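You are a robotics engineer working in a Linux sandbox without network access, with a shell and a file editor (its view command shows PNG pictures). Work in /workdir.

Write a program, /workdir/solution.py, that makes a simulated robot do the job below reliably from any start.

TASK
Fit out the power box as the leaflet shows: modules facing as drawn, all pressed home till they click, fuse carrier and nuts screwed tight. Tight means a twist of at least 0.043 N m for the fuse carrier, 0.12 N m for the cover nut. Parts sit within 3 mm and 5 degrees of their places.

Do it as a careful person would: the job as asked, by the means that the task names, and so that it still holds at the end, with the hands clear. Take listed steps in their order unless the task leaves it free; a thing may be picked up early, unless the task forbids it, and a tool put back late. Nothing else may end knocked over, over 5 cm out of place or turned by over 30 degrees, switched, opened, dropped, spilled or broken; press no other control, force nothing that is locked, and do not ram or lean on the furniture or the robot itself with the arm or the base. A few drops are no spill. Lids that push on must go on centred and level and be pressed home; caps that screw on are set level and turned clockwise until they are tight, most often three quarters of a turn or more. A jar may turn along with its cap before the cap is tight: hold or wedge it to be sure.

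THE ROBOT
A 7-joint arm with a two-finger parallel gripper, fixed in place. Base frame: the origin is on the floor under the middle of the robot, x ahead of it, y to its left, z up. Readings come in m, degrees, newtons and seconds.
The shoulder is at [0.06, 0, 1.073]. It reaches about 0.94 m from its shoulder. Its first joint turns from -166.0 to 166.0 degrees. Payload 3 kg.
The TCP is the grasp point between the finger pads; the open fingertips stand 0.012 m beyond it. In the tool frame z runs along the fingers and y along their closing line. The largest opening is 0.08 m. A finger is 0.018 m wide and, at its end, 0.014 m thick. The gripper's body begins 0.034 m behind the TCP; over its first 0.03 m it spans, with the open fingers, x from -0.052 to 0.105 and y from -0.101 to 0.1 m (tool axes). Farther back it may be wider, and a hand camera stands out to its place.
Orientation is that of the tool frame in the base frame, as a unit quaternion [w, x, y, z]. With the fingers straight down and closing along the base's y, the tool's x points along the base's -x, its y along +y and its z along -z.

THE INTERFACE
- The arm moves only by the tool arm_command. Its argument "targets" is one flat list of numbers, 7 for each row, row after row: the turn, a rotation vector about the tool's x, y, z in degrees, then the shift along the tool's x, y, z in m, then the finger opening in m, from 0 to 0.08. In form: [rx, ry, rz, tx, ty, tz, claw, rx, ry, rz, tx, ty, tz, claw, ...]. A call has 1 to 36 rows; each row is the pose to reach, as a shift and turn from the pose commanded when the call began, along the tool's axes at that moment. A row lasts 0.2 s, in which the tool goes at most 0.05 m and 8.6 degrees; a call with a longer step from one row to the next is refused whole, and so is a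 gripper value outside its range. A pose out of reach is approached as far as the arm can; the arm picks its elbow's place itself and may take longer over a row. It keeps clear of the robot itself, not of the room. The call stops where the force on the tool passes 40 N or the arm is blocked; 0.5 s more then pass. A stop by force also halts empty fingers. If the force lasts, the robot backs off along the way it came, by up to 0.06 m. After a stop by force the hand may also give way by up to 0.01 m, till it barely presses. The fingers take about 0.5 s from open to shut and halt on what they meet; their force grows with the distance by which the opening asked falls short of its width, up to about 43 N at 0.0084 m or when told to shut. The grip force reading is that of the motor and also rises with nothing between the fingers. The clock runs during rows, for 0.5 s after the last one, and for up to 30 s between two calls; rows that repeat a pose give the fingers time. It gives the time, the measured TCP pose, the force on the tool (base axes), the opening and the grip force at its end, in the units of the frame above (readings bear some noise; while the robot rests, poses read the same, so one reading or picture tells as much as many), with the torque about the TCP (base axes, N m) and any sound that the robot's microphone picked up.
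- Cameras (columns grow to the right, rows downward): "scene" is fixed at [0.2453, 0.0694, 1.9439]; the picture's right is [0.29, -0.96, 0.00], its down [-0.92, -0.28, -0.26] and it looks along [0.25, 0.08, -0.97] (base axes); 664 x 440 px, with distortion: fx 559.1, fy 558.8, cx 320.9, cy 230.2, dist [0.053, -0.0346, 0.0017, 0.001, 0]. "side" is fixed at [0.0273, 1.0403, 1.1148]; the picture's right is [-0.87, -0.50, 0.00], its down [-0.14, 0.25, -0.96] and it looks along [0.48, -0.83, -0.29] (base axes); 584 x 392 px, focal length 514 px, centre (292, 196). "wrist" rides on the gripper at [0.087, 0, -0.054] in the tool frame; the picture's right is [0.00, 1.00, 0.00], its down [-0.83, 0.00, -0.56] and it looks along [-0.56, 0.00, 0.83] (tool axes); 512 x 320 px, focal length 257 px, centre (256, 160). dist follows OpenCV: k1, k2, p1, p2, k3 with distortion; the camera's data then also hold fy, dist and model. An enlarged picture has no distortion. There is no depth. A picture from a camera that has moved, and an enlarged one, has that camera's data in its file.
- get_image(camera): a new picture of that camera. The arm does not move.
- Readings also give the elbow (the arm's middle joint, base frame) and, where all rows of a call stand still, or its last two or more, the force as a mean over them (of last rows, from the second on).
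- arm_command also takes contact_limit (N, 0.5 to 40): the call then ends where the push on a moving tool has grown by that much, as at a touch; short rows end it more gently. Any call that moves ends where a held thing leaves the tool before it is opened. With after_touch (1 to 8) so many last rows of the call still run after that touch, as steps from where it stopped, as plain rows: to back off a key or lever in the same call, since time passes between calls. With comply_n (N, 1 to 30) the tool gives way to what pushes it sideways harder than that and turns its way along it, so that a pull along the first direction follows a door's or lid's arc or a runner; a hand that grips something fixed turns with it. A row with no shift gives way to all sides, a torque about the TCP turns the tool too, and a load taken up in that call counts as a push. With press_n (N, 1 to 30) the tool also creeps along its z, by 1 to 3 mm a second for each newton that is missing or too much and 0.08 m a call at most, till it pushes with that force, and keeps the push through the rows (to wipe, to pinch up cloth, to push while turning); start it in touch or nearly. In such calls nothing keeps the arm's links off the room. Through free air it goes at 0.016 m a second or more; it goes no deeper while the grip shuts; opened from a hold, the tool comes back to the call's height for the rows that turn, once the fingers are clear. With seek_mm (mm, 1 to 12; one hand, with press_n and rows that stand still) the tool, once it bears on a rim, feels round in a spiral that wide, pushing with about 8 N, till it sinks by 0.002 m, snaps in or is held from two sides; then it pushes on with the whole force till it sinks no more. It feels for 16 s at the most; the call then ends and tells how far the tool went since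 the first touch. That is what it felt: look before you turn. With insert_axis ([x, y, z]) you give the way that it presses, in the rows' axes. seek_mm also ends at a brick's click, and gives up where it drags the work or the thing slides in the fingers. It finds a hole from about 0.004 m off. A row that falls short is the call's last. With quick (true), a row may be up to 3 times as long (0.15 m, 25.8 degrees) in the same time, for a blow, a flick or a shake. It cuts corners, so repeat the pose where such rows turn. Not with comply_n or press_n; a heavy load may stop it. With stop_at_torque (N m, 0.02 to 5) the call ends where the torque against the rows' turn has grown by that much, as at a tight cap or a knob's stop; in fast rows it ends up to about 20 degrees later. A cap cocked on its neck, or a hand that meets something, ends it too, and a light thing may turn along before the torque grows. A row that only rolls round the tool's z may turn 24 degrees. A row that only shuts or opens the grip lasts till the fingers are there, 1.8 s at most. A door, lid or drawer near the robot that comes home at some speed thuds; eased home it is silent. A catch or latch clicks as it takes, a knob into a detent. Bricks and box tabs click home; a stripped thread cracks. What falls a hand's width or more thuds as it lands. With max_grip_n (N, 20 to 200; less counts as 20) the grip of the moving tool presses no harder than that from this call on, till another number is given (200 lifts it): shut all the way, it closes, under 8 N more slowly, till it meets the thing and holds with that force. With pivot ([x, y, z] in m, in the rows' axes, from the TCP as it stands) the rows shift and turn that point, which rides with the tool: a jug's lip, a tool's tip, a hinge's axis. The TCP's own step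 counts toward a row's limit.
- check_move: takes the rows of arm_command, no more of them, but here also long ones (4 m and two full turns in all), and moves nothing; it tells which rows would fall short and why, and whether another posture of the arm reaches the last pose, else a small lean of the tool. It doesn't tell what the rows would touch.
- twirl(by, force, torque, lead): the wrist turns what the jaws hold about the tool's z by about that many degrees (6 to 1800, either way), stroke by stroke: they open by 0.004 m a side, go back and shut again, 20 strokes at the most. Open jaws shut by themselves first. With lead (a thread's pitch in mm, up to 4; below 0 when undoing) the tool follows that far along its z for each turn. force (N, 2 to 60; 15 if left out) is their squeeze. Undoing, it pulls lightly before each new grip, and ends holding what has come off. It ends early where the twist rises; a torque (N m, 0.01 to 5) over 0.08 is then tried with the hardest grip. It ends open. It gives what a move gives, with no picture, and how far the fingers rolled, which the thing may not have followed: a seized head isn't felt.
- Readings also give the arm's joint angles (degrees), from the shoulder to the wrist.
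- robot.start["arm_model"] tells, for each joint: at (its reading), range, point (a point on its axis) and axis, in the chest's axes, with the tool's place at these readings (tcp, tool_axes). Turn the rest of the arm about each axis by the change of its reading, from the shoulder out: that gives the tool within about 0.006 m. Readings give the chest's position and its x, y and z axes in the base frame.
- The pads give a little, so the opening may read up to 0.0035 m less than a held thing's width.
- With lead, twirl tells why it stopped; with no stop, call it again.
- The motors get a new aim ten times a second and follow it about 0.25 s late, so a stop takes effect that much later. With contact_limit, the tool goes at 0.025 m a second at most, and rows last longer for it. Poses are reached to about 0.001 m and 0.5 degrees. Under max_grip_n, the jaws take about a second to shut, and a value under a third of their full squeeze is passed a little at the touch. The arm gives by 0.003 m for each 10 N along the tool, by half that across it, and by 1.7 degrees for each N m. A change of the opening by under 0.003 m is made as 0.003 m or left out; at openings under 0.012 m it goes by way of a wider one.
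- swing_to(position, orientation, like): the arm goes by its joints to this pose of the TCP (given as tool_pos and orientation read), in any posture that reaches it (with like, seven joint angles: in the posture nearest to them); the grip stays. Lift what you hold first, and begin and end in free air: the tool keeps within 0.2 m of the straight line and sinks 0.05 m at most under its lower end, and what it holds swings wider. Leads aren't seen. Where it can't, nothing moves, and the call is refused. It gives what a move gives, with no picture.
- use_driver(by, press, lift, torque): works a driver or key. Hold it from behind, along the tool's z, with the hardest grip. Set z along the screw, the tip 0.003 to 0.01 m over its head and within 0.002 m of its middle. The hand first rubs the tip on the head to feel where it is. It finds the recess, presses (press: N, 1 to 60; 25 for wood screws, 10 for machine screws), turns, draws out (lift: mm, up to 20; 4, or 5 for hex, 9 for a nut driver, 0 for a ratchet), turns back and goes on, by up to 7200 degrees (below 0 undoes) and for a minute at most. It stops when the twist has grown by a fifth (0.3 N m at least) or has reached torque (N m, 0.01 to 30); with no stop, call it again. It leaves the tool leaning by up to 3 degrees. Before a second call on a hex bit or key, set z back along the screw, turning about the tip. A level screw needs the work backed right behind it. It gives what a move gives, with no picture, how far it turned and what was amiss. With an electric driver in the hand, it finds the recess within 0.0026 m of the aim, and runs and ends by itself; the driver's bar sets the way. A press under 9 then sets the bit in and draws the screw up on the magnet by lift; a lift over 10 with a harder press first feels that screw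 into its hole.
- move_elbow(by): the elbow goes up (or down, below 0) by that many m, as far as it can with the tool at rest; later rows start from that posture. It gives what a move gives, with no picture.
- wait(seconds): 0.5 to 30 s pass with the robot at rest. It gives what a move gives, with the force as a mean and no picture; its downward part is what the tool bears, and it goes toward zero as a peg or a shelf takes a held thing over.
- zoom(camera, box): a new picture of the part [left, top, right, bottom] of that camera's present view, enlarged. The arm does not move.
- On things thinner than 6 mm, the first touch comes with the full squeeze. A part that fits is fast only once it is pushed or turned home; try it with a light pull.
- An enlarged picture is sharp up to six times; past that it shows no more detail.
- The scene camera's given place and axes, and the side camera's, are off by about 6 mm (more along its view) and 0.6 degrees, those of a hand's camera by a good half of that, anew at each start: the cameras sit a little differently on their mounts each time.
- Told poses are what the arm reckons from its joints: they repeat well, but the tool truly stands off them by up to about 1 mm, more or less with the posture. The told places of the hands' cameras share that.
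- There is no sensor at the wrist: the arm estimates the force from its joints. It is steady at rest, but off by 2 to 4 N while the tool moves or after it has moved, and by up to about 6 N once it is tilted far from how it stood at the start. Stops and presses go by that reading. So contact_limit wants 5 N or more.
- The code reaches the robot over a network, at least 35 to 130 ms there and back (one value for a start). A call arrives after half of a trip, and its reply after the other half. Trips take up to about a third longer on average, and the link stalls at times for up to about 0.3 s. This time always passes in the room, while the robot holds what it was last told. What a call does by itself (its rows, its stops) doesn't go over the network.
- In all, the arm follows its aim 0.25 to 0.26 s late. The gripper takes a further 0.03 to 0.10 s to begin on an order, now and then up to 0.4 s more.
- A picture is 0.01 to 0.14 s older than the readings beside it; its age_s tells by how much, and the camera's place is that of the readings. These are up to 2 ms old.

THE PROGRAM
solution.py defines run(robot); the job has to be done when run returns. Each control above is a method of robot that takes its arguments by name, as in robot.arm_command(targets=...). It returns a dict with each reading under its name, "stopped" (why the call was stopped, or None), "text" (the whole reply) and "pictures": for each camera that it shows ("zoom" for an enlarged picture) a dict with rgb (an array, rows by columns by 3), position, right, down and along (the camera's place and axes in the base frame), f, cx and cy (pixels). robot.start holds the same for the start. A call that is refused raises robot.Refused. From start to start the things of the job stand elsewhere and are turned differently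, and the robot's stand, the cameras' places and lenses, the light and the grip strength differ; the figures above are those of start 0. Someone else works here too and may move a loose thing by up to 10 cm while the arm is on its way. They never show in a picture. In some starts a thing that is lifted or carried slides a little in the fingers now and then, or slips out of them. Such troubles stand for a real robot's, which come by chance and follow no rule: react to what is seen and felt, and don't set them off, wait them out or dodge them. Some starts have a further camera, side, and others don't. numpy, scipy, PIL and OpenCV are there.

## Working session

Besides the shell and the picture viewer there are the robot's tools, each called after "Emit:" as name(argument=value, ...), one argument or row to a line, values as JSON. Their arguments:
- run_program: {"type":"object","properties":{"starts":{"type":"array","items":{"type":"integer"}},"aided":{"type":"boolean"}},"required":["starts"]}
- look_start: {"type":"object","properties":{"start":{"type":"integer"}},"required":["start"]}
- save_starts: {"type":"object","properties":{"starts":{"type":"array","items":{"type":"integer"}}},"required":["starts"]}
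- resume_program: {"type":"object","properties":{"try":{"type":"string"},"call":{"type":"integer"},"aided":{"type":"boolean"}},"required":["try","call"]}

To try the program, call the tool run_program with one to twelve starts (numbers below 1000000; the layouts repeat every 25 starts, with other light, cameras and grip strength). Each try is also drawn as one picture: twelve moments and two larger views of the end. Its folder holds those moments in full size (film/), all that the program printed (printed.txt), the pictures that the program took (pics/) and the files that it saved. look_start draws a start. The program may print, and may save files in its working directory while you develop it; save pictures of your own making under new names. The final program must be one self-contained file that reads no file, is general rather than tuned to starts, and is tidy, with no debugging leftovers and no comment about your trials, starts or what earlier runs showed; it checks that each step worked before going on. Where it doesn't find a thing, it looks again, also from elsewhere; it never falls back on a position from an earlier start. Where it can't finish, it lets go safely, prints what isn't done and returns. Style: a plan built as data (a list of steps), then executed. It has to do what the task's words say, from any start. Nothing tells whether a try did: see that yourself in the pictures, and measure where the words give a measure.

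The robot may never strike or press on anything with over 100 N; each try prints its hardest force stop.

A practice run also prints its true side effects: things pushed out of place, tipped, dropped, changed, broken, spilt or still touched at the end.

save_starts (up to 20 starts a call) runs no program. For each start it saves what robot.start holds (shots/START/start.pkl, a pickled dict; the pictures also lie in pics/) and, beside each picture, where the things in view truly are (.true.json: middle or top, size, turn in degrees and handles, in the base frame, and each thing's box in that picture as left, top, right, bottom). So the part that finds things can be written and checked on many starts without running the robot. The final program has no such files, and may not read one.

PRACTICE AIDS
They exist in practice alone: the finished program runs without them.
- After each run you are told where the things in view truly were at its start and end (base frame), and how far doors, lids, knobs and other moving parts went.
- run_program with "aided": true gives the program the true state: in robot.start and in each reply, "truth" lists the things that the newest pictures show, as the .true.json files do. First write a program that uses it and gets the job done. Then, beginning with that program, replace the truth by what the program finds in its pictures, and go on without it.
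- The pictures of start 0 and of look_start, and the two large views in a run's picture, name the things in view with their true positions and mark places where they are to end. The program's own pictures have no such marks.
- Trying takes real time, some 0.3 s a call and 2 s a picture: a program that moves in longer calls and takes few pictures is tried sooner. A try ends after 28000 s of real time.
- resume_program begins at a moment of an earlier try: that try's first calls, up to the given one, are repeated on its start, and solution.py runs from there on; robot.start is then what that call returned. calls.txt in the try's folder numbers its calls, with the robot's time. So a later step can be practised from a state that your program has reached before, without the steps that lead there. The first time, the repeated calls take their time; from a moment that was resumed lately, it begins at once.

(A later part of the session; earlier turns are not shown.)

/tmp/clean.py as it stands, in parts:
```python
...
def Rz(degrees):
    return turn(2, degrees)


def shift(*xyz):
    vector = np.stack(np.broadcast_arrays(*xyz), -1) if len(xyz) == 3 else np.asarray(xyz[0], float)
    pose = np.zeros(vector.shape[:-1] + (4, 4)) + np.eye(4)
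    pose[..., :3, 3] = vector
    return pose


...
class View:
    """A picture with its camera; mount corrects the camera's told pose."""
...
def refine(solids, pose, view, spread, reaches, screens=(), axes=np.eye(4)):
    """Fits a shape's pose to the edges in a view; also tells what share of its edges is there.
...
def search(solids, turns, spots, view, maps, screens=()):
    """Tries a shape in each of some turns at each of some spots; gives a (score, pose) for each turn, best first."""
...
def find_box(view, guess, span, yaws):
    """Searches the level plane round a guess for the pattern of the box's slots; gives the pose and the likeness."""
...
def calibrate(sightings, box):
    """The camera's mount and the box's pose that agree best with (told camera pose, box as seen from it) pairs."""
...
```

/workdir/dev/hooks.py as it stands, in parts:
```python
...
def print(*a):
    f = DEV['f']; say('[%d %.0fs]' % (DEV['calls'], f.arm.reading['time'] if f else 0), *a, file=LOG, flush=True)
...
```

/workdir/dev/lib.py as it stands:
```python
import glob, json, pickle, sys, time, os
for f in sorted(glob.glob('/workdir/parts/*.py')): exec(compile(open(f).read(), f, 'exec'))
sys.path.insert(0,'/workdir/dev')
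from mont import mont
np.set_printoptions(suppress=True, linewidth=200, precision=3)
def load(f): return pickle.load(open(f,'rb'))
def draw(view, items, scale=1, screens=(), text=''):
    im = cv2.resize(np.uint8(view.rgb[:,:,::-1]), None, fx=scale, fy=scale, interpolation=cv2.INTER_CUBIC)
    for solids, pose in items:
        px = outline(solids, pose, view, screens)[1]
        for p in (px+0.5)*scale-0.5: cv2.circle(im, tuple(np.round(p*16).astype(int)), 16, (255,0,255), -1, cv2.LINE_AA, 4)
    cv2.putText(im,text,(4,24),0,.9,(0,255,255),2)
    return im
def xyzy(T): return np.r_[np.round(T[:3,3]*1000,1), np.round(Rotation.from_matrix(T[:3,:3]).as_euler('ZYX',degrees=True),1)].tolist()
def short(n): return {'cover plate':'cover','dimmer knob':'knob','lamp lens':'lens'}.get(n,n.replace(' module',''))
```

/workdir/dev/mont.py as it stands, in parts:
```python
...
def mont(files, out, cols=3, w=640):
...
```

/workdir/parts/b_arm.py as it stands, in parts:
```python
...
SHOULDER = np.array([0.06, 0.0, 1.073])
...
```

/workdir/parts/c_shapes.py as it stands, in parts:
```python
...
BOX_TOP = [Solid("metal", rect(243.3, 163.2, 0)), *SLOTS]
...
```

Emit:
run_program(
  starts=[104,105,106,107,108,109,110,111,112,113,114,115],
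)

```text
start 104: the program ran to its end; ended at 3065 s after 1705 calls; force stops 0; side effects: none; picture: runs/044_start104/film.png
truly, at the start (base frame, m): cover plate middle [0.57, 0.171, 0.753], turned 131.0 degrees; socket module middle [0.187, 0.783, 0.756], turned -34.0 degrees; switch module middle [-0.055, 0.618, 0.75], turned -7.0 degrees; socket module middle [0.281, 0.639, 0.756], turned -109.0 degrees; switch module middle [0.164, 0.699, 0.75], turned 101.0 degrees; dimmer module middle [0.076, 0.763, 0.76], turned 89.0 degrees; fuse module middle [0.201, 0.568, 0.751], turned -32.0 degrees; blank module middle [0.028, 0.56, 0.75], turned -14.0 degrees; main switch module middle [0.104, 0.582, 0.75], turned 163.0 degrees; lamp module middle [0.248, 0.278, 0.751], turned 53.0 degrees; charger module middle [0.188, 0.47, 0.75], turned 23.0 degrees; charger module middle [0.186, 0.357, 0.75], turned -116.0 degrees; data module middle [0.117, 0.424, 0.75], turned 49.0 degrees; data module middle [-0.022, 0.501, 0.75], turned 19.0 degrees; dimmer knob middle [0.358, 0.171, 0.776], turned -135.0 degrees; lamp lens middle [0.39, 0.139, 0.774], turned -135.0 degrees
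truly, at the end (base frame, m): cover plate middle [0.57, 0.171, 0.753], turned 131.0 degrees; socket module middle [0.376, 0.447, 0.781], turned -45.0 degrees; switch module middle [0.352, 0.472, 0.783], turned -45.0 degrees; socket module middle [0.327, 0.496, 0.781], turned -45.0 degrees; switch module middle [0.401, 0.423, 0.783], turned -45.0 degrees; dimmer module middle [0.425, 0.398, 0.786], turned -45.0 degrees; fuse module middle [0.264, 0.449, 0.781], turned -45.0 degrees; blank module middle [-0.158, 0.857, 0.761], turned 152.0 degrees; main switch module middle [0.104, 0.582, 0.75], turned 163.0 degrees; lamp module middle [0.248, 0.278, 0.751], turned 53.0 degrees; charger module middle [0.188, 0.47, 0.75], turned 23.0 degrees; charger module middle [0.186, 0.357, 0.75], turned -116.0 degrees; data module middle [0.117, 0.424, 0.75], turned 49.0 degrees; data module middle [-0.022, 0.501, 0.75], turned 19.0 degrees; dimmer knob middle [0.358, 0.171, 0.776], turned -135.0 degrees; lamp lens middle [0.39, 0.139, 0.774], turned -135.0 degrees
fuse, try 1: the hand met something on its way down to the fuse
blank, try 1: the hand was stopped: the held thing left the tool; the commanded pose is now the measured one
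blank, try 2: the blank is not to be found
blank, try 3: the blank is not to be found
blank, try 4: the blank is not to be found
blank, try 5: the blank is not to be found
blank, try 6: the blank is not to be found
blank, try 7: the blank is not to be found
blank, try 8: the blank is not to be found
blank, try 9: the blank is not to be found
blank, try 10: the blank is not to be found
Not done: blank, main switch, lamp, charger, charger, data, data, carrier, lens, knob, cover, nut, nut

start 105: the program ran to its end; ended at 1593 s after 740 calls; force stops 0; side effects: none; picture: runs/044_start105/film.png
truly, at the start (base frame, m): cover plate middle [0.359, -0.73, 0.753], turned 133.0 degrees; socket module middle [0.363, -0.298, 0.756], turned -74.0 degrees; switch module middle [0.7, -0.19, 0.75], turned -108.0 degrees; socket module middle [0.515, -0.16, 0.756], turned 51.0 degrees; switch module middle [0.618, -0.466, 0.75], turned 175.0 degrees; dimmer module middle [0.928, -0.128, 0.76], turned -53.0 degrees; fuse module middle [0.718, -0.385, 0.751], turned -45.0 degrees; blank module middle [0.46, -0.245, 0.75], turned 176.0 degrees; main switch module middle [0.698, 0.034, 0.75], turned -49.0 degrees; lamp module middle [0.609, -0.162, 0.751], turned -163.0 degrees; charger module middle [0.618, -0.043, 0.75], turned 60.0 degrees; charger module middle [0.766, -0.266, 0.75], turned -147.0 degrees; data module middle [0.682, -0.097, 0.75], turned -137.0 degrees; data module middle [0.821, -0.112, 0.75], turned 126.0 degrees; dimmer knob middle [0.258, -0.411, 0.776], turned 140.0 degrees; lamp lens middle [0.229, -0.445, 0.774], turned 140.0 degrees
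truly, at the end (base frame, m): cover plate middle [0.526, -0.384, 0.798], turned -135.0 degrees; socket module middle [0.602, -0.363, 0.781], turned -135.0 degrees; switch module middle [0.578, -0.388, 0.783], turned -135.0 degrees; socket module middle [0.553, -0.412, 0.781], turned -135.0 degrees; switch module middle [0.529, -0.436, 0.783], turned -135.0 degrees; dimmer module middle [0.504, -0.46, 0.786], turned -135.0 degrees; fuse module middle [0.555, -0.299, 0.781], turned 45.0 degrees; blank module middle [0.539, -0.316, 0.781], turned -135.0 degrees; main switch module middle [0.523, -0.332, 0.783], turned -135.0 degrees; lamp module middle [0.506, -0.349, 0.784], turned 45.0 degrees; charger module middle [0.49, -0.365, 0.781], turned 45.0 degrees; charger module middle [0.474, -0.381, 0.781], turned -135.0 degrees; data module middle [0.457, -0.397, 0.781], turned -135.0 degrees; data module middle [0.441, -0.414, 0.781], turned -135.0 degrees; dimmer knob middle [0.504, -0.46, 0.805], turned 156.0 degrees; lamp lens middle [0.506, -0.349, 0.804], turned -174.0 degrees
The power box is fitted out.

start 106: the program ran to its end; ended at 1686 s after 825 calls; force stops 0; side effects: none; picture: runs/044_start106/film.png
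truly, at the start (base frame, m): cover plate middle [0.671, 0.255, 0.753], turned -80.0 degrees; socket module middle [0.077, 0.554, 0.756], turned -47.0 degrees; switch module middle [0.162, 0.507, 0.75], turned -122.0 degrees; socket module middle [0.261, 0.791, 0.756], turned -43.0 degrees; switch module middle [0.159, 0.686, 0.75], turned 53.0 degrees; dimmer module middle [0.321, 0.583, 0.76], turned -84.0 degrees; fuse module middle [0.096, 0.434, 0.751], turned 2.0 degrees; blank module middle [0.265, 0.631, 0.75], turned -70.0 degrees; main switch module middle [0.334, 0.269, 0.75], turned -38.0 degrees; lamp module middle [0.227, 0.461, 0.751], turned 148.0 degrees; charger module middle [-0.041, 0.619, 0.75], turned -35.0 degrees; charger module middle [0.245, 0.553, 0.75], turned 92.0 degrees; data module middle [0.126, 0.606, 0.75], turned 17.0 degrees; data module middle [0.084, 0.771, 0.75], turned -24.0 degrees; dimmer knob middle [0.471, 0.178, 0.776], turned -141.0 degrees; lamp lens middle [0.499, 0.143, 0.774], turned -141.0 degrees
truly, at the end (base frame, m): cover plate middle [0.42, 0.42, 0.798], turned -45.0 degrees; socket module middle [0.398, 0.496, 0.781], turned -45.0 degrees; switch module middle [0.423, 0.472, 0.783], turned -45.0 degrees; socket module middle [0.447, 0.447, 0.781], turned -45.0 degrees; switch module middle [0.472, 0.423, 0.783], turned -45.0 degrees; dimmer module middle [0.496, 0.398, 0.786], turned -45.0 degrees; fuse module middle [0.335, 0.449, 0.781], turned -45.0 degrees; blank module middle [0.352, 0.433, 0.781], turned 135.0 degrees; main switch module middle [0.368, 0.417, 0.783], turned -45.0 degrees; lamp module middle [0.384, 0.4, 0.784], turned -45.0 degrees; charger module middle [0.417, 0.368, 0.781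], turned -45.0 degrees; charger module middle [0.4, 0.384, 0.781], turned 135.0 degrees; data module middle [0.433, 0.351, 0.781], turned -45.0 degrees; data module middle [0.449, 0.335, 0.781], turned -45.0 degrees; dimmer knob middle [0.496, 0.398, 0.805], turned -112.0 degrees; lamp lens middle [0.384, 0.4, 0.804], turned -97.0 degrees
dimmer, try 1: the hand was stopped: stopped in row 4: the held thing left the tool; the commanded pose is now the measured one
dimmer, try 2: the hand was stopped: the held thing left the tool; the commanded pose is now the measured one
charger, try 1: the jaws missed the charger
The power box is fitted out.

start 107: the program ran to its end; ended at 1557 s after 728 calls; force stops 0; side effects: none; picture: runs/044_start107/film.png
truly, at the start (base frame, m): cover plate middle [0.156, -0.63, 0.753], turned 34.0 degrees; socket module middle [0.406, -0.086, 0.756], turned 55.0 degrees; switch module middle [0.544, -0.435, 0.75], turned 49.0 degrees; socket module middle [0.526, -0.114, 0.756], turned -38.0 degrees; switch module middle [0.351, -0.152, 0.75], turned 67.0 degrees; dimmer module middle [0.748, -0.009, 0.76], turned 138.0 degrees; fuse module middle [0.673, -0.112, 0.751], turned 47.0 degrees; blank module middle [0.253, -0.352, 0.75], turned -167.0 degrees; main switch module middle [0.617, -0.036, 0.75], turned -130.0 degrees; lamp module middle [0.563, 0.01, 0.751], turned -91.0 degrees; charger module middle [0.574, -0.167, 0.75], turned -41.0 degrees; charger module middle [0.465, -0.003, 0.75], turned 119.0 degrees; data module middle [0.651, 0.033, 0.75], turned 5.0 degrees; data module middle [0.632, -0.208, 0.75], turned 125.0 degrees; dimmer knob middle [0.105, -0.443, 0.776], turned 119.0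 degrees; lamp lens middle [0.066, -0.465, 0.774], turned 119.0 degrees
truly, at the end (base frame, m): cover plate middle [0.385, -0.384, 0.798], turned 45.0 degrees; socket module middle [0.46, -0.363, 0.781], turned -135.0 degrees; switch module middle [0.388, -0.436, 0.783], turned -135.0 degrees; socket module middle [0.412, -0.412, 0.781], turned -135.0 degrees; switch module middle [0.436, -0.388, 0.783], turned -136.0 degrees; dimmer module middle [0.363, -0.46, 0.786], turned -135.0 degrees; fuse module middle [0.413, -0.299, 0.781], turned 45.0 degrees; blank module middle [0.397, -0.316, 0.782], turned -135.0 degrees; main switch module middle [0.381, -0.332, 0.783], turned -135.0 degrees; lamp module middle [0.365, -0.349, 0.784], turned 45.0 degrees; charger module middle [0.332, -0.381, 0.781], turned 45.0 degrees; charger module middle [0.348, -0.364, 0.781], turned 45.0 degrees; data module middle [0.316, -0.397, 0.781], turned -135.0 degrees; data module middle [0.3, -0.414, 0.781], turned -134.0 degrees; dimmer knob middle [0.363, -0.46, 0.805], turned 117.0 degrees; lamp lens middle [0.365, -0.349, 0.804], turned 164.0 degrees
data, try 1: the hand was stopped: the held thing left the tool; the commanded pose is now the measured one
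The power box is fitted out.

start 108: the program ran to its end; ended at 1716 s after 819 calls; force stops 1, the hardest at 42 N; side effects: none; picture: runs/044_start108/film.png
truly, at the start (base frame, m): cover plate middle [0.708, 0.259, 0.753], turned 110.0 degrees; socket module middle [0.224, 0.479, 0.756], turned 9.0 degrees; switch module middle [0.528, 0.559, 0.75], turned 23.0 degrees; socket module middle [0.129, 0.752, 0.756], turned 64.0 degrees; switch module middle [0.328, 0.364, 0.75], turned -166.0 degrees; dimmer module middle [0.028, 0.612, 0.76], turned -126.0 degrees; fuse module middle [0.088, 0.658, 0.751], turned -125.0 degrees; blank module middle [0.239, 0.76, 0.75], turned 158.0 degrees; main switch module middle [0.231, 0.669, 0.75], turned -59.0 degrees; lamp module middle [0.163, 0.432, 0.751], turned -80.0 degrees; charger module middle [0.004, 0.737, 0.75], turned 134.0 degrees; charger module middle [0.42, 0.694, 0.75], turned 7.0 degrees; data module middle [0.35, 0.736, 0.75], turned 144.0 degrees; data module middle [0.166, 0.559, 0.75], turned 33.0 degrees; dimmer knob middle [0.452, 0.234, 0.776], turned -142.0 degrees; lamp lens middle [0.479, 0.199, 0.774], turned -142.0 degrees
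truly, at the end (base frame, m): cover plate middle [0.384, 0.526, 0.798], turned 135.0 degrees; socket module middle [0.363, 0.602, 0.781], turned -45.0 degrees; switch module middle [0.436, 0.529, 0.783], turned -45.0 degrees; socket module middle [0.412, 0.553, 0.781], turned -45.0 degrees; switch module middle [0.388, 0.578, 0.783], turned -45.0 degrees; dimmer module middle [0.46, 0.504, 0.786], turned -45.0 degrees; fuse module middle [0.299, 0.555, 0.781], turned 135.0 degrees; blank module middle [0.316, 0.539, 0.781], turned -45.0 degrees; main switch module middle [0.332, 0.523, 0.783], turned -45.0 degrees; lamp module middle [0.349, 0.506, 0.785], turned -45.0 degrees; charger module middle [0.365, 0.49, 0.781], turned 135.0 degrees; charger module middle [0.381, 0.474, 0.781], turned 135.0 degrees; data module middle [0.414, 0.441, 0.781], turned -45.0 degrees; data module middle [0.397, 0.458, 0.781], turned -45.0 degrees; dimmer knob middle [0.46, 0.504, 0.805], turned -157.0 degrees; lamp lens middle [0.349, 0.507, 0.805], turned -81.0 degrees
charger, try 1: the jaws missed the charger
data, try 1: the hand was stopped: stopped in row 5: the held thing left the tool; the commanded pose is now the measured one
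data, try 2: the hand was stopped: stopped in row 4: the held thing left the tool; the commanded pose is now the measured one
The power box is fitted out.

start 109: the program ran to its end; ended at 3151 s after 1874 calls; force stops 0; side effects: pb fuse5 on the floor; picture: runs/044_start109/film.png
truly, at the start (base frame, m): cover plate middle [0.706, 0.244, 0.753], turned -39.0 degrees; socket module middle [0.211, 0.785, 0.756], turned -64.0 degrees; switch module middle [0.317, 0.439, 0.75], turned 115.0 degrees; socket module middle [0.085, 0.512, 0.756], turned -107.0 degrees; switch module middle [0.314, 0.301, 0.75], turned 41.0 degrees; dimmer module middle [0.26, 0.844, 0.76], turned -164.0 degrees; fuse module middle [0.3, 0.507, 0.751], turned -74.0 degrees; blank module middle [0.307, 0.603, 0.75], turned 157.0 degrees; main switch module middle [0.422, 0.654, 0.75], turned -14.0 degrees; lamp module middle [0.2, 0.513, 0.751], turned 161.0 degrees; charger module middle [0.16, 0.674, 0.75], turned -64.0 degrees; charger module middle [0.012, 0.726, 0.75], turned 148.0 degrees; data module middle [0.301, 0.704, 0.75], turned 36.0 degrees; data module middle [0.606, 0.51, 0.75], turned 72.0 degrees; dimmer knob middle [0.553, 0.193, 0.776], turned -135.0 degrees; lamp lens middle [0.584, 0.161, 0.774], turned -135.0 degrees
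truly, at the end (base frame, m): cover plate middle [0.706, 0.244, 0.753], turned -39.0 degrees; socket module middle [0.482, 0.482, 0.781], turned -45.0 degrees; switch module middle [0.458, 0.507, 0.783], turned -45.0 degrees; socket module middle [0.433, 0.531, 0.781], turned -45.0 degrees; switch module middle [0.507, 0.458, 0.783], turned -45.0 degrees; dimmer module middle [0.531, 0.433, 0.786], turned -45.0 degrees; fuse module middle [0.19, 0.562, 0.011], turned 16.0 degrees; blank module middle [0.119, 0.58, 0.756], turned 174.0 degrees; main switch module middle [0.422, 0.654, 0.75], turned -14.0 degrees; lamp module middle [0.2, 0.513, 0.751], turned 161.0 degrees; charger module middle [0.16, 0.674, 0.75], turned -64.0 degrees; charger module middle [0.012, 0.726, 0.75], turned 148.0 degrees; data module middle [0.301, 0.704, 0.75], turned 36.0 degrees; data module middle [0.606, 0.51, 0.75], turned 72.0 degrees; dimmer knob middle [0.553, 0.193, 0.776], turned -135.0 degrees; lamp lens middle [0.584, 0.161, 0.774], turned -135.0 degrees
fuse, try 1: the hand was stopped: the held thing left the tool; the commanded pose is now the measured one
fuse, try 2: the fuse is not to be found
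fuse, try 3: the fuse is not to be found
fuse, try 4: the fuse is not to be found
fuse, try 5: the fuse is not to be found
fuse, try 6: the fuse is not to be found
fuse, try 7: the fuse is not to be found
fuse, try 8: the fuse is not to be found
fuse, try 9: the fuse is not to be found
fuse, try 10: the fuse is not to be found
Not done: fuse, blank, main switch, lamp, charger, charger, data, data, carrier, lens, knob, cover, nut, nut

start 110: the program ran to its end; ended at 218 s after 151 calls; force stops 0; side effects: none; picture: runs/044_start110/film.png
truly, at the start (base frame, m): cover plate middle [0.679, 0.137, 0.753], turned -49.0 degrees; socket module middle [0.275, 0.563, 0.756], turned 35.0 degrees; switch module middle [0.078, 0.747, 0.75], turned -109.0 degrees; socket module middle [0.286, 0.829, 0.756], turned -39.0 degrees; switch module middle [0.161, 0.415, 0.75], turned -116.0 degrees; dimmer module middle [0.241, 0.639, 0.76], turned 89.0 degrees; fuse module middle [0.124, 0.518, 0.751], turned -57.0 degrees; blank module middle [0.069, 0.479, 0.75], turned 79.0 degrees; main switch module middle [0.283, 0.292, 0.75], turned -36.0 degrees; lamp module middle [0.165, 0.314, 0.751], turned 156.0 degrees; charger module middle [0.045, 0.619, 0.75], turned -37.0 degrees; charger module middle [-0.006, 0.675, 0.75], turned 21.0 degrees; data module middle [0.467, 0.468, 0.75], turned -20.0 degrees; data module middle [0.231, 0.374, 0.75], turned -99.0 degrees; dimmer knob middle [0.326, 0.216, 0.776], turned -133.0 degrees; lamp lens middle [0.359, 0.185, 0.774], turned -133.0 degrees
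truly, at the end (base frame, m): cover plate middle [0.679, 0.137, 0.753], turned -49.0 degrees; socket module middle [0.275, 0.563, 0.756], turned 35.0 degrees; switch module middle [0.078, 0.747, 0.75], turned -109.0 degrees; socket module middle [0.286, 0.829, 0.756], turned -39.0 degrees; switch module middle [0.161, 0.415, 0.75], turned -116.0 degrees; dimmer module middle [0.241, 0.639, 0.76], turned 89.0 degrees; fuse module middle [0.124, 0.518, 0.751], turned -57.0 degrees; blank module middle [0.069, 0.479, 0.75], turned 79.0 degrees; main switch module middle [0.283, 0.292, 0.75], turned -36.0 degrees; lamp module middle [0.165, 0.314, 0.751], turned 156.0 degrees; charger module middle [0.045, 0.619, 0.75], turned -37.0 degrees; charger module middle [-0.006, 0.675, 0.75], turned 21.0 degrees; data module middle [0.467, 0.468, 0.75], turned -20.0 degrees; data module middle [0.231, 0.374, 0.75], turned -99.0 degrees; dimmer knob middle [0.326, 0.216, 0.776], turned -133.0 degrees; lamp lens middle [0.359, 0.185, 0.774], turned -133.0 degrees
looking round, try 1: the views of the box don't agree
looking round, try 2: the views of the box don't agree
looking round, try 3: the views of the box don't agree
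looking round, try 4: the views of the box don't agree
looking round, try 5: the views of the box don't agree
looking round, try 6: the views of the box don't agree
looking round, try 7: the views of the box don't agree
looking round, try 8: the views of the box don't agree
looking round, try 9: the views of the box don't agree
looking round, try 10: the views of the box don't agree
Not done: socket, switch, socket, switch, dimmer, fuse, blank, main switch, lamp, charger, charger, data, data, carrier, lens, knob, cover, nut, nut

start 111: the program ran to its end; ended at 1628 s after 734 calls; force stops 0; side effects: none; picture: runs/044_start111/film.png
truly, at the start (base frame, m): cover plate middle [0.568, -0.292, 0.753], turned 83.0 degrees; socket module middle [0.322, 0.2, 0.756], turned 34.0 degrees; switch module middle [0.619, 0.197, 0.75], turned -56.0 degrees; socket module middle [0.498, 0.313, 0.756], turned 108.0 degrees; switch module middle [0.435, 0.42, 0.75], turned -152.0 degrees; dimmer module middle [0.507, 0.539, 0.76], turned -145.0 degrees; fuse module middle [0.325, 0.071, 0.751], turned 86.0 degrees; blank module middle [0.545, 0.227, 0.75], turned 46.0 degrees; main switch module middle [0.369, 0.489, 0.75], turned -72.0 degrees; lamp module middle [0.619, -0.032, 0.751], turned 134.0 degrees; charger module middle [0.396, 0.284, 0.75], turned -16.0 degrees; charger module middle [0.441, 0.202, 0.75], turned 145.0 degrees; data module middle [0.604, 0.115, 0.75], turned 119.0 degrees; data module middle [0.307, -0.053, 0.75], turned 104.0 degrees; dimmer knob middle [0.336, -0.235, 0.776], turned -172.0 degrees; lamp lens middle [0.343, -0.28, 0.774], turned -172.0 degrees
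truly, at the end (base frame, m): cover plate middle [0.494, 0.0, 0.798], turned 90.0 degrees; socket module middle [0.532, 0.069, 0.781], turned -90.0 degrees; switch module middle [0.532, -0.035, 0.783], turned -90.0 degrees; socket module middle [0.532, 0.0, 0.781], turned -90.0 degrees; switch module middle [0.533, 0.034, 0.783], turned -90.0 degrees; dimmer module middle [0.532, -0.069, 0.786], turned -90.0 degrees; fuse module middle [0.454, 0.08, 0.781], turned 90.0 degrees; blank module middle [0.455, 0.057, 0.781], turned 90.0 degrees; main switch module middle [0.455, 0.034, 0.783], turned -90.0 degrees; lamp module middle [0.455, 0.011, 0.784], turned 90.0 degrees; charger module middle [0.455, -0.035, 0.781], turned 90.0 degrees; charger module middle [0.455, -0.012, 0.781], turned 90.0 degrees; data module middle [0.454, -0.081, 0.781], turned -91.0 degrees; data module middle [0.455, -0.058, 0.781], turned -90.0 degrees; dimmer knob middle [0.532, -0.069, 0.805], turned -164.0 degrees; lamp lens middle [0.455, 0.011, 0.804], turned -53.0 degrees
The power box is fitted out.

start 112: the program ran to its end; ended at 1574 s after 757 calls; force stops 0; side effects: none; picture: runs/044_start112/film.png
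truly, at the start (base frame, m): cover plate middle [0.687, -0.392, 0.753], turned 176.0 degrees; socket module middle [0.466, 0.372, 0.756], turned 90.0 degrees; switch module middle [0.386, -0.038, 0.75], turned -18.0 degrees; socket module middle [0.465, 0.158, 0.756], turned 17.0 degrees; switch module middle [0.387, 0.41, 0.75], turned 26.0 degrees; dimmer module middle [0.543, 0.26, 0.76], turned -8.0 degrees; fuse module middle [0.396, 0.262, 0.751], turned -119.0 degrees; blank module middle [0.626, 0.202, 0.75], turned 137.0 degrees; main switch module middle [0.641, 0.422, 0.75], turned -97.0 degrees; lamp module middle [0.745, 0.228, 0.751], turned -134.0 degrees; charger module middle [0.504, 0.499, 0.75], turned 13.0 degrees; charger module middle [0.698, 0.295, 0.75], turned -100.0 degrees; data module middle [0.571, 0.4, 0.75], turned -105.0 degrees; data module middle [0.442, 0.067, 0.75], turned -1.0 degrees; dimmer knob middle [0.443, -0.21, 0.776], turned 180.0 degrees; lamp lens middle [0.443, -0.255, 0.774], turned -180.0 degrees
truly, at the end (base frame, m): cover plate middle [0.594, 0.0, 0.798], turned -90.0 degrees; socket module middle [0.632, 0.0, 0.781], turned -90.0 degrees; switch module middle [0.633, 0.035, 0.783], turned -90.0 degrees; socket module middle [0.632, 0.069, 0.781], turned -90.0 degrees; switch module middle [0.633, -0.035, 0.783], turned -90.0 degrees; dimmer module middle [0.632, -0.069, 0.786], turned -90.0 degrees; fuse module middle [0.554, 0.08, 0.781], turned 90.0 degrees; blank module middle [0.555, 0.057, 0.781], turned 90.0 degrees; main switch module middle [0.555, 0.035, 0.783], turned -90.0 degrees; lamp module middle [0.555, 0.012, 0.784], turned 90.0 degrees; charger module middle [0.555, -0.011, 0.781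], turned 90.0 degrees; charger module middle [0.555, -0.035, 0.781], turned 90.0 degrees; data module middle [0.555, -0.08, 0.781], turned -90.0 degrees; data module middle [0.555, -0.057, 0.781], turned -90.0 degrees; dimmer knob middle [0.632, -0.069, 0.805], turned -180.0 degrees; lamp lens middle [0.555, 0.012, 0.804], turned -90.0 degrees
looking round, try 1: the views of the box don't agree
switch, try 1: the hand was stopped: stopped in row 4: the held thing left the tool; the commanded pose is now the measured one
The power box is fitted out.

start 113: the program ran to its end; ended at 1553 s after 757 calls; force stops 0; side effects: none; picture: runs/044_start113/film.png
truly, at the start (base frame, m): cover plate middle [0.768, 0.27, 0.753], turned -58.0 degrees; socket module middle [0.387, 0.292, 0.756], turned -149.0 degrees; switch module middle [0.453, 0.608, 0.75], turned -66.0 degrees; socket module middle [0.3, 0.552, 0.756], turned -17.0 degrees; switch module middle [0.21, 0.533, 0.75], turned -124.0 degrees; dimmer module middle [0.3, 0.832, 0.76], turned -31.0 degrees; fuse module middle [0.147, 0.594, 0.751], turned 108.0 degrees; blank module middle [0.375, 0.659, 0.75], turned -36.0 degrees; main switch module middle [0.065, 0.769, 0.75], turned -54.0 degrees; lamp module middle [0.281, 0.766, 0.751], turned 47.0 degrees; charger module middle [0.244, 0.465, 0.75], turned -178.0 degrees; charger module middle [0.033, 0.59, 0.75], turned -159.0 degrees; data module middle [0.173, 0.77, 0.75], turned -126.0 degrees; data module middle [0.115, 0.491, 0.75], turned 165.0 degrees; dimmer knob middle [0.5, 0.178, 0.776], turned -144.0 degrees; lamp lens middle [0.526, 0.142, 0.774], turned -144.0 degrees
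truly, at the end (base frame, m): cover plate middle [0.455, 0.456, 0.798], turned -45.0 degrees; socket module middle [0.433, 0.531, 0.781], turned -45.0 degrees; switch module middle [0.507, 0.458, 0.783], turned -45.0 degrees; socket module middle [0.482, 0.482, 0.781], turned -45.0 degrees; switch module middle [0.458, 0.507, 0.783], turned -45.0 degrees; dimmer module middle [0.531, 0.434, 0.786], turned -45.0 degrees; fuse module middle [0.37, 0.484, 0.781], turned 135.0 degrees; blank module middle [0.387, 0.468, 0.781], turned -45.0 degrees; main switch module middle [0.403, 0.452, 0.783], turned -45.0 degrees; lamp module middle [0.419, 0.436, 0.784], turned 135.0 degrees; charger module middle [0.436, 0.419, 0.781], turned 135.0 degrees; charger module middle [0.452, 0.403, 0.781], turned 135.0 degrees; data module middle [0.484, 0.371, 0.781], turned -45.0 degrees; data module middle [0.468, 0.387, 0.781], turned -45.0 degrees; dimmer knob middle [0.531, 0.434, 0.805], turned -120.0 degrees; lamp lens middle [0.419, 0.436, 0.804], turned -69.0 degrees
dimmer, try 1: the jaws missed the dimmer
data, try 1: the hand was stopped: the held thing left the tool; the commanded pose is now the measured one
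The power box is fitted out.

start 114: the program ran to its end; ended at 2140 s after 1045 calls; force stops 0; side effects: none; picture: runs/044_start114/film.png
truly, at the start (base frame, m): cover plate middle [0.647, -0.201, 0.753], turned -163.0 degrees; socket module middle [0.422, 0.108, 0.756], turned -154.0 degrees; switch module middle [0.501, 0.366, 0.75], turned 92.0 degrees; socket module middle [0.61, 0.354, 0.756], turned -130.0 degrees; switch module middle [0.445, 0.195, 0.75], turned 136.0 degrees; dimmer module middle [0.656, 0.553, 0.76], turned 20.0 degrees; fuse module middle [0.687, 0.632, 0.751], turned 36.0 degrees; blank module middle [0.52, 0.435, 0.75], turned 131.0 degrees; main switch module middle [0.415, 0.54, 0.75], turned 65.0 degrees; lamp module middle [0.479, 0.608, 0.751], turned -160.0 degrees; charger module middle [0.439, 0.433, 0.75], turned 14.0 degrees; charger module middle [0.394, 0.263, 0.75], turned -165.0 degrees; data module middle [0.688, 0.322, 0.75], turned -110.0 degrees; data module middle [0.737, 0.427, 0.75], turned -79.0 degrees; dimmer knob middle [0.433, -0.067, 0.776], turned -180.0 degrees; lamp lens middle [0.433, -0.112, 0.774], turned -180.0 degrees
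truly, at the end (base frame, m): cover plate middle [0.594, 0.15, 0.798], turned -90.0 degrees; socket module middle [0.632, 0.219, 0.781], turned -90.0 degrees; switch module middle [0.633, 0.116, 0.783], turned -90.0 degrees; socket module middle [0.632, 0.15, 0.781], turned -90.0 degrees; switch module middle [0.633, 0.184, 0.783], turned -90.0 degrees; dimmer module middle [0.632, 0.081, 0.786], turned -90.0 degrees; fuse module middle [0.554, 0.231, 0.781], turned -90.0 degrees; blank module middle [0.555, 0.207, 0.781], turned -90.0 degrees; main switch module middle [0.555, 0.185, 0.783], turned -90.0 degrees; lamp module middle [0.554, 0.161, 0.784], turned 90.0 degrees; charger module middle [0.555, 0.116, 0.781], turned 90.0 degrees; charger module middle [0.555, 0.138, 0.781], turned 90.0 degrees; data module middle [0.555, 0.092, 0.781], turned -90.0 degrees; data module middle [0.555, 0.07, 0.781], turned -90.0 degrees; dimmer knob middle [0.632, 0.081, 0.805], turned -180.0 degrees; lamp lens middle [0.554, 0.161, 0.804], turned -90.0 degrees
switch, try 1: the jaws missed the switch
switch, try 1: the hand was stopped: stopped in row 5: the held thing left the tool; the commanded pose is now the measured one
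switch, try 2: the hand was stopped: the held thing left the tool; the commanded pose is now the measured one
dimmer, try 1: the hand was stopped: stopped in row 5: the held thing left the tool; the commanded pose is now the measured one
fuse, try 1: the hand was stopped: the held thing left the tool; the commanded pose is now the measured one
data, try 1: the hand was stopped: stopped in row 5: the held thing left the tool; the commanded pose is now the measured one
The power box is fitted out.

start 115: the program ran to its end; ended at 1557 s after 751 calls; force stops 0; side effects: none; picture: runs/044_start115/film.png
truly, at the start (base frame, m): cover plate middle [0.569, -0.186, 0.753], turned -86.0 degrees; socket module middle [0.759, 0.349, 0.756], turned 27.0 degrees; switch module middle [0.491, 0.478, 0.75], turned 28.0 degrees; socket module middle [0.648, 0.623, 0.756], turned -54.0 degrees; switch module middle [0.344, 0.466, 0.75], turned -89.0 degrees; dimmer module middle [0.662, 0.398, 0.76], turned 15.0 degrees; fuse module middle [0.464, 0.349, 0.751], turned -101.0 degrees; blank module middle [0.611, 0.523, 0.75], turned -172.0 degrees; main switch module middle [0.471, 0.284, 0.75], turned -36.0 degrees; lamp module middle [0.544, 0.411, 0.751], turned -86.0 degrees; charger module middle [0.354, 0.353, 0.75], turned -29.0 degrees; charger module middle [0.65, 0.282, 0.75], turned 22.0 degrees; data module middle [0.419, 0.533, 0.75], turned 68.0 degrees; data module middle [0.378, 0.2, 0.75], turned -87.0 degrees; dimmer knob middle [0.339, -0.091, 0.776], turned 178.0 degrees; lamp lens middle [0.337, -0.136, 0.774], turned 178.0 degrees
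truly, at the end (base frame, m): cover plate middle [0.543, 0.1, 0.798], turned -90.0 degrees; socket module middle [0.582, 0.169, 0.781], turned -90.0 degrees; switch module middle [0.583, 0.065, 0.783], turned -90.0 degrees; socket module middle [0.582, 0.1, 0.781], turned -90.0 degrees; switch module middle [0.583, 0.134, 0.783], turned -90.0 degrees; dimmer module middle [0.582, 0.031, 0.786], turned -90.0 degrees; fuse module middle [0.504, 0.18, 0.781], turned 90.0 degrees; blank module middle [0.505, 0.157, 0.781], turned 90.0 degrees; main switch module middle [0.505, 0.134, 0.783], turned -90.0 degrees; lamp module middle [0.505, 0.111, 0.784], turned -90.0 degrees; charger module middle [0.505, 0.088, 0.781], turned 90.0 degrees; charger module middle [0.505, 0.065, 0.781], turned 90.0 degrees; data module middle [0.505, 0.019, 0.781], turned -90.0 degrees; data module middle [0.505, 0.042, 0.781], turned -90.0 degrees; dimmer knob middle [0.582, 0.031, 0.805], turned -141.0 degrees; lamp lens middle [0.504, 0.111, 0.804], turned -95.0 degrees
The power box is fitted out.
```

```bash
cd /workdir; ls runs/044_start110 runs/044_start110/pics | head -40; head -20 runs/044_start110/calls.txt; cat dev/mont.py; cat runs/044_start110/pics/$(ls runs/044_start110/pics | grep json | sed -n 5p)
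```

```text
runs/044_start110:
calls.txt
film
film.png
pics
printed.txt
solution.py

runs/044_start110/pics:
000_scene.json
000_scene.png
000_side.json
000_side.png
000_wrist.json
000_wrist.png
002_wrist.json
002_wrist.png
004_zoom.json
004_zoom.png
007_zoom.json
007_zoom.png
009_zoom.json
009_zoom.png
012_zoom.json
012_zoom.png
014_zoom.json
014_zoom.png
017_zoom.json
017_zoom.png
020_wrist.json
020_wrist.png
023_zoom.json
023_zoom.png
025_zoom.json
025_zoom.png
028_zoom.json
028_zoom.png
030_zoom.json
030_zoom.png
033_zoom.json
1 1.6 s swing_to
2 1.6 s get_image
3 4.0 s swing_to
4 4.0 s zoom
5 6.5 s swing_to
6 6.5 s zoom
7 10.9 s swing_to
8 10.9 s zoom
9 12.9 s swing_to
10 12.9 s zoom
11 16.5 s swing_to
12 16.5 s zoom
13 19.8 s swing_to
14 19.8 s zoom
15 20.6 s arm_command
16 22.9 s swing_to
17 23.0 s get_image
18 25.3 s swing_to
19 25.4 s zoom
20 27.9 s swing_to
import sys, cv2, numpy as np
def mont(files, out, cols=3, w=640):
    ims=[]
    for f in files:
        im = cv2.imread(f) if isinstance(f,str) else f
        im = cv2.resize(im,(w,int(round(im.shape[0]*w/im.shape[1]))),interpolation=cv2.INTER_CUBIC if w>im.shape[1] else cv2.INTER_AREA)
        if isinstance(f,str): cv2.putText(im,f.split('/')[-1][:-4],(4,16),0,0.55,(0,255,255),1,cv2.LINE_AA)
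        ims.append(im)
    h=max(i.shape[0] for i in ims)
    ims=[np.pad(i,((0,h-i.shape[0]),(0,0),(0,0))) for i in ims]
    while len(ims)%cols: ims.append(ims[0]*0)
    cv2.imwrite(out,np.vstack([np.hstack(ims[i:i+cols]) for i in range(0,len(ims),cols)]))
if __name__=='__main__':
    mont(sys.argv[3:], '/workdir/v/a.png', int(sys.argv[1]), int(sys.argv[2]))
{"position": [0.4834, 0.0886, 1.0498], "right": [-0.2023, 0.9793, 0.0015], "down": [0.7063, 0.1448, 0.693], "along": [0.6784, 0.1411, -0.721], "f": 357.2, "cx": 256.0, "cy": 222.6, "age_s": 0.048}
```

```bash
cd /workdir; export OMP_NUM_THREADS=1; cat > dev/t25.py <<'E'
exec(open('/workdir/dev/lib.py').read())
def pic(run,name):
    d=json.load(open(f'/workdir/runs/{run}/pics/{name}.json')); d['rgb']=cv2.imread(f'/workdir/runs/{run}/pics/{name}.png')[:,:,::-1]; return d
def names(run): return sorted((os.path.basename(f)[:-5] for f in glob.glob(f'/workdir/runs/{run}/pics/*.json') if not os.path.basename(f).startswith('000')),key=lambda s:int(s.split('_')[0]))
if __name__=='__main__':
  ims=[]
  for run,az in (('044_start110',45),('044_start112',45)):
    N=names(run); mount=np.eye(4); v=View(pic(run,N[0]),mount)
    ahead=shift(*SHOULDER[:2],0)@Rz(az)
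    box,l=find_box(v,ahead@shift(.55,0,.785)@Rz(-90),0.4,np.arange(-90,91,3)); print(run,xyzy(box),l); ims.append(draw(v,[(BOX_TOP,box)])); S=[]
    for n in N[1:7]:
        if 'wrist' in n:
            v=View(pic(run,n),mount); ims.append(draw(v,[(BOX_TOP,box)]));continue
        v=View(pic(run,n),mount); seen,l=find_box(v,box,0.025,np.arange(-4,5)); s2,q=refine(BOX_TOP,seen,v,[.01]*3+[.05]*3,(5,4,3,2,2)); ims.append(draw(v,[(BOX_TOP,s2)]))
        print(n,round(l,2),round(q,2),xyzy(s2))
        if q>.5: S.append((v.told,inv(v.pose)@s2)); mount,box,e=calibrate(S,box); print('   ',e,xyzy(mount))
  mont(ims,'v/a.png',4,400)
E
python dev/t25.py
```

```text
044_start110 [658.1, 125.2, 785.0, -48.0, 0.0, 0.0] 0.7409825921058655
004_zoom 0.53 0.25 [652.5, 134.1, 778.3, -48.6, 0.8, 0.9]
007_zoom 0.6 0.22 [674.9, 134.9, 788.7, -49.0, 0.1, 0.2]
009_zoom 0.52 0.19 [685.7, 114.8, 783.4, -49.1, -0.2, -0.4]
012_zoom 0.52 0.27 [678.3, 140.0, 773.4, -48.9, -0.0, 1.4]
014_zoom 0.55 0.24 [659.7, 152.4, 783.2, -49.0, 1.3, 0.1]
017_zoom 0.56 0.21 [674.6, 132.1, 787.9, -49.0, 0.3, 0.2]
044_start112 [598.9, 7.9, 785.0, -90.0, 0.0, 0.0] 0.5932537317276001
004_zoom 0.08 0.0 [625.6, -15.3, 785.0, -86.0, 0.0, 0.0]
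007_zoom 0.38 0.89 [591.3, 9.1, 787.8, -92.2, 1.0, 1.8]
    0.0009187204075666751 [0.0, -0.0, 0.0, 0.6, 0.8, 1.8]
009_zoom 0.14 0.0 [563.8, -21.2, 779.0, -88.2, 0.0, 0.0]
012_zoom 0.08 0.0 [559.8, 31.9, 779.0, -96.2, 0.0, 0.0]
```

View /workdir/v/a.png

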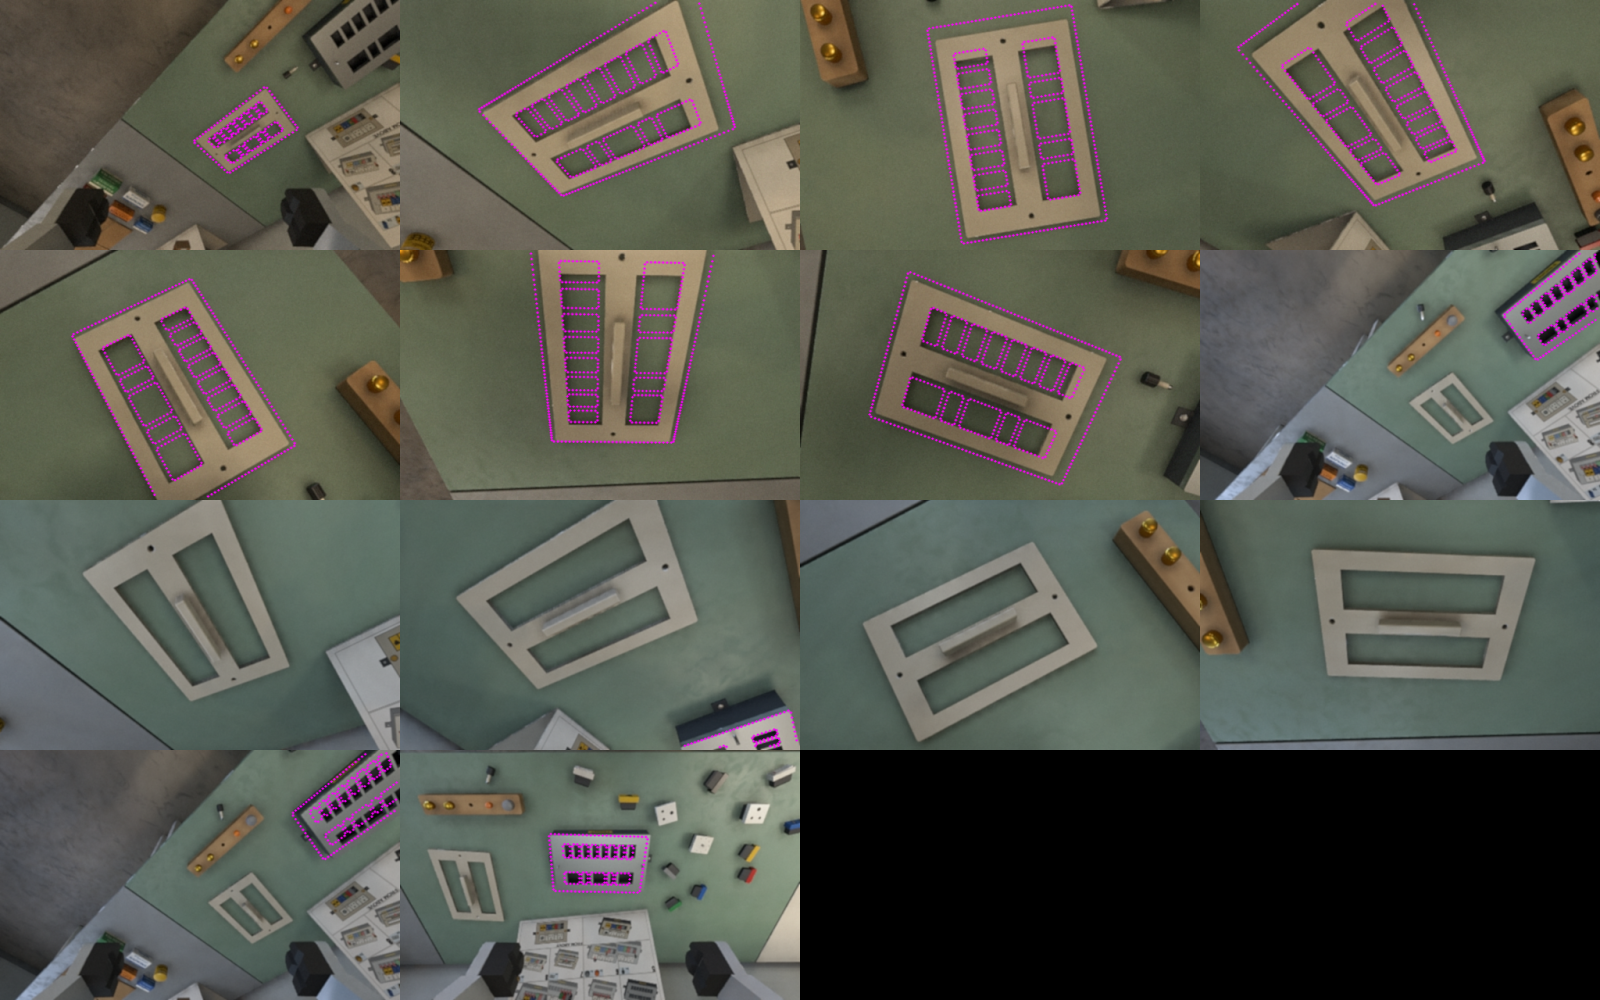

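```bash
cd /workdir; export OMP_NUM_THREADS=1; cat > dev/t26.py <<'E'
_n=__name__; __name__="x"; exec(open("/workdir/dev/t25.py").read()); __name__=_n
for run,box in (('044_start104',shift(.349,.42,.785)@Rz(-45)),('044_start109',shift(.455,.455,.785)@Rz(-45))):
    C=[l.split() for l in open(f'runs/{run}/calls.txt')]
    # surveys begin with a wide picture after a swing; list the wide ones
    N=names(run); W=[n for n in N if 'wrist' in n]
    out=[]
    for n in W:
        d=json.load(open(f'runs/{run}/pics/{n}.json'))
        if d['position'][2]>1.25: out.append(int(n.split('_')[0]))
    print(run,out[:14])
E
python dev/t26.py; grep -v "zoom\|get_image" runs/044_start104/calls.txt | sed -n '150,215p' | tr '\n' ';' | sed 's/ s / /g; s/arm_command/ac/g; s/swing_to/SW/g'
```

```text
044_start104 [2, 14, 15, 19, 32, 50, 229, 240, 248, 311, 322, 328, 344, 354]
044_start109 [2, 14, 15, 19, 32, 50, 193, 204, 216, 223, 233, 247, 338, 347]
242 398.8 ac;243 400.4 ac;244 402.5 SW;246 406.4 ac;249 410.3 ac;250 412.3 ac;251 414.4 ac;252 415.4 ac;253 416.4 ac;254 417.8 ac;255 419.4 ac;257 422.8 SW;258 425.2 SW;260 427.5 ac;261 430.1 ac;262 431.6 ac;263 433.2 ac;264 436.1 SW;265 439.2 SW;266 440.0 ac;267 441.2 ac;268 443.7 SW;269 445.9 SW;279 460.1 SW;285 469.5 SW;287 473.2 SW;289 476.7 SW;291 491.4 SW;293 494.8 SW;295 504.8 SW;297 508.1 SW;299 511.2 ac;300 514.6 SW;309 525.8 SW;321 545.5 SW;324 551.0 SW;326 554.4 SW;328 568.4 SW;330 571.8 SW;332 580.4 SW;334 583.4 SW;335 586.2 SW;337 594.1 SW;339 598.5 ac;340 602.2 SW;358 628.2 SW;369 643.8 SW;371 646.5 SW;373 649.5 SW;374 652.2 SW;376 664.6 SW;377 667.4 SW;379 670.4 SW;380 673.1 SW;382 681.1 SW;383 683.9 SW;385 686.9 SW;386 689.6 SW;388 692.2 ac;389 694.8 SW;399 706.1 SW;405 713.0 SW;407 716.7 SW;409 720.1 SW;411 731.4 SW;413 734.0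 SW;
```

```bash
cd /workdir; python - <<'E'
import glob,re,numpy as np
# real slips: where the hand was and where the part was found next
for f in sorted(glob.glob('runs/0[234][0-9]_*/log.txt')):
    if f[5:8] in('040','035','036','037','038','039','031','033'): continue
    L=open(f).read().split('\n')
    for i,l in enumerate(L):
        m=re.search(r'\] ([a-z ]+), try \d+: .*(left the tool|left the hand)',l)
        if not m: continue
        k=m.group(1); w=next(x for x in L[i:] if 'WITHDRAW' in x); p=np.array(eval(w[w.rindex('['):]))[:3]
        seen=[]
        for x in L[i:i+80]:
            if 'SURVEY' in x: break
            mm=re.search(r'saw ([a-z ]+) -?\d+ (\[.*\]) $',x)
            if mm and (mm.group(1)==k or {k,mm.group(1)}=={'fuse','blank'}): seen.append(np.array(eval(mm.group(2)))[:3])
        d=min([np.hypot(*(s-p)[:2]) for s in seen],default=-1)
        print(f[5:-8],k,'lift' if 'row' in l else 'SWING',p.round().astype(int),round(d))
E
```

```text
029_start20 switch SWING [144  36  82] 60
030_start42 main switch SWING [-252  -44   80] 4
030_start43 switch lift [-138 -133   62] 43
030_start43 charger lift [-159  127   59] 82
030_start43 charger SWING [-160  -78   86] 8
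030_start43 data lift [-275   23   59] 45
030_start43 data SWING [-380  102   64] 63
030_start46 switch SWING [147 -91  72] 90
030_start46 switch lift [-254   24    8] 70
030_start46 switch SWING [-44 107  64] 162
030_start46 switch lift [-193  173   53] 8
030_start46 dimmer lift [-363  -93   77] 23
030_start46 data lift [ -38 -188   42] 6
030_start46 data SWING [-180  -50   84] 78
030_start46 cover lift [402 152  44] 14
030_start48 switch SWING [ 410 -110   80] 11
030_start48 dimmer lift [-225  -76   76] 24
030_start48 main switch lift [-230  -78   10] 32
030_start52 switch SWING [-187 -118   63] 177
030_start52 fuse lift [-196  -55   58] 11
030_start52 fuse lift [-245 -129   59] 4
032_start53 socket lift [-211  153   60] 9
032_start53 blank lift [-164  -84   58] 33
032_start53 charger lift [-317   80   62] 66
032_start58 switch lift [ 75 118  60] 11
032_start61 lamp lift [ 34 126  57] 17
032_start61 charger SWING [-273   31   36] 59
032_start61 charger lift [-282   21   62] 17
032_start63 main switch SWING [-292  -59   60] 20
032_start63 charger lift [-295  -88   42] 3
034_start66 switch lift [ -25 -158   44] 5
034_start66 charger SWING [-122  -73   92] 21
034_start66 charger lift [-263  -66   55] 21
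034_start66 charger SWING [-262  -65  110] 20
034_start66 charger SWING [-55 -27  99] 49
034_start67 switch lift [-232   32   43] 5
034_start67 data lift [-267  -39   51] 12
034_start68 fuse SWING [-154  -84   90] 86
034_start68 blank lift [-249 -125   58] 1
034_start69 data lift [-273   79    7] 51
034_start70 socket lift [-111  146   78] 8
034_start70 dimmer lift [-509  -15   77] 12
034_start70 charger SWING [-140   -3   94] 142
034_start71 switch lift [225 -24  79] 21
034_start71 main switch SWING [-219  -78   62] 70
034_start71 data SWING [-188 -122   81] 3
034_start72 socket lift [-200   23   49] 7
034_start72 main switch SWING [-456  -29   46] 74
034_start73 socket SWING [-114  -23   74] -1
034_start75 fuse lift [-264  -65   50] 63
034_start75 data SWING [-346 -183   45] 105
043_start101 socket lift [-327   83   53] 7
043_start102 switch lift [-300 -152   78] 10
043_start102 charger lift [-329  134   61] 86
043_start96 switch SWING [ 115 -164   64] 56
043_start96 charger lift [-257 -114   54] 6
043_start96 nut lift [ 344 -142   90] 2
043_start96 nut SWING [149  -9 112] 75
043_start98 data lift [-444  -76   51] 18
```

```bash
cd /workdir; grep -v "zoom\|get_image" runs/044_start109/calls.txt | awk '$1>160 && $1<300' | tr '\n' ';' | sed 's/ s / /g; s/arm_command/ac/g; s/swing_to/SW/g'; cat > solution.py <<'E'
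import numpy as np
def run(robot):
    s = robot.start
    print(np.round(s['tool_pos'], 3), np.round(s['orientation'], 2), s['joint angles'], s['width'], s.get('stopped'))
E
```

```text
161 257.1 ac;162 259.4 SW;172 274.5 SW;183 296.2 SW;186 301.9 SW;188 303.5 ac;189 306.5 SW;199 320.9 SW;211 346.0 SW;218 357.8 SW;220 359.6 ac;221 362.3 ac;222 363.8 ac;223 365.4 ac;224 367.4 SW;226 371.0 ac;229 373.7 ac;230 375.6 ac;231 377.6 ac;232 378.6 ac;233 379.6 ac;234 381.0 ac;235 382.6 ac;237 385.7 SW;239 388.0 ac;240 390.6 ac;241 392.1 ac;242 393.6 ac;243 396.1 SW;244 397.4 ac;245 401.0 ac;246 402.2 ac;247 403.8 ac;249 406.2 SW;251 407.9 ac;252 410.6 ac;253 412.1 ac;254 413.7 ac;255 416.8 SW;257 420.8 ac;260 422.4 ac;263 426.3 ac;264 428.3 ac;265 430.3 ac;266 432.3 ac;267 433.3 ac;268 434.3 ac;269 435.3 ac;270 436.7 ac;271 438.2 ac;273 454.4 SW;275 468.5 ac;276 471.1 ac;277 472.6 ac;278 474.1 ac;279 476.3 SW;280 477.7 ac;281 481.1 ac;282 482.1 ac;283 483.7 ac;285 487.3 SW;286 489.4 SW;288 491.9 ac;289 494.6 ac;290 496.1 ac;291 497.7 ac;292 500.3 SW;293 502.3 ac;294 503.5 ac;295 506.7 SW;
```

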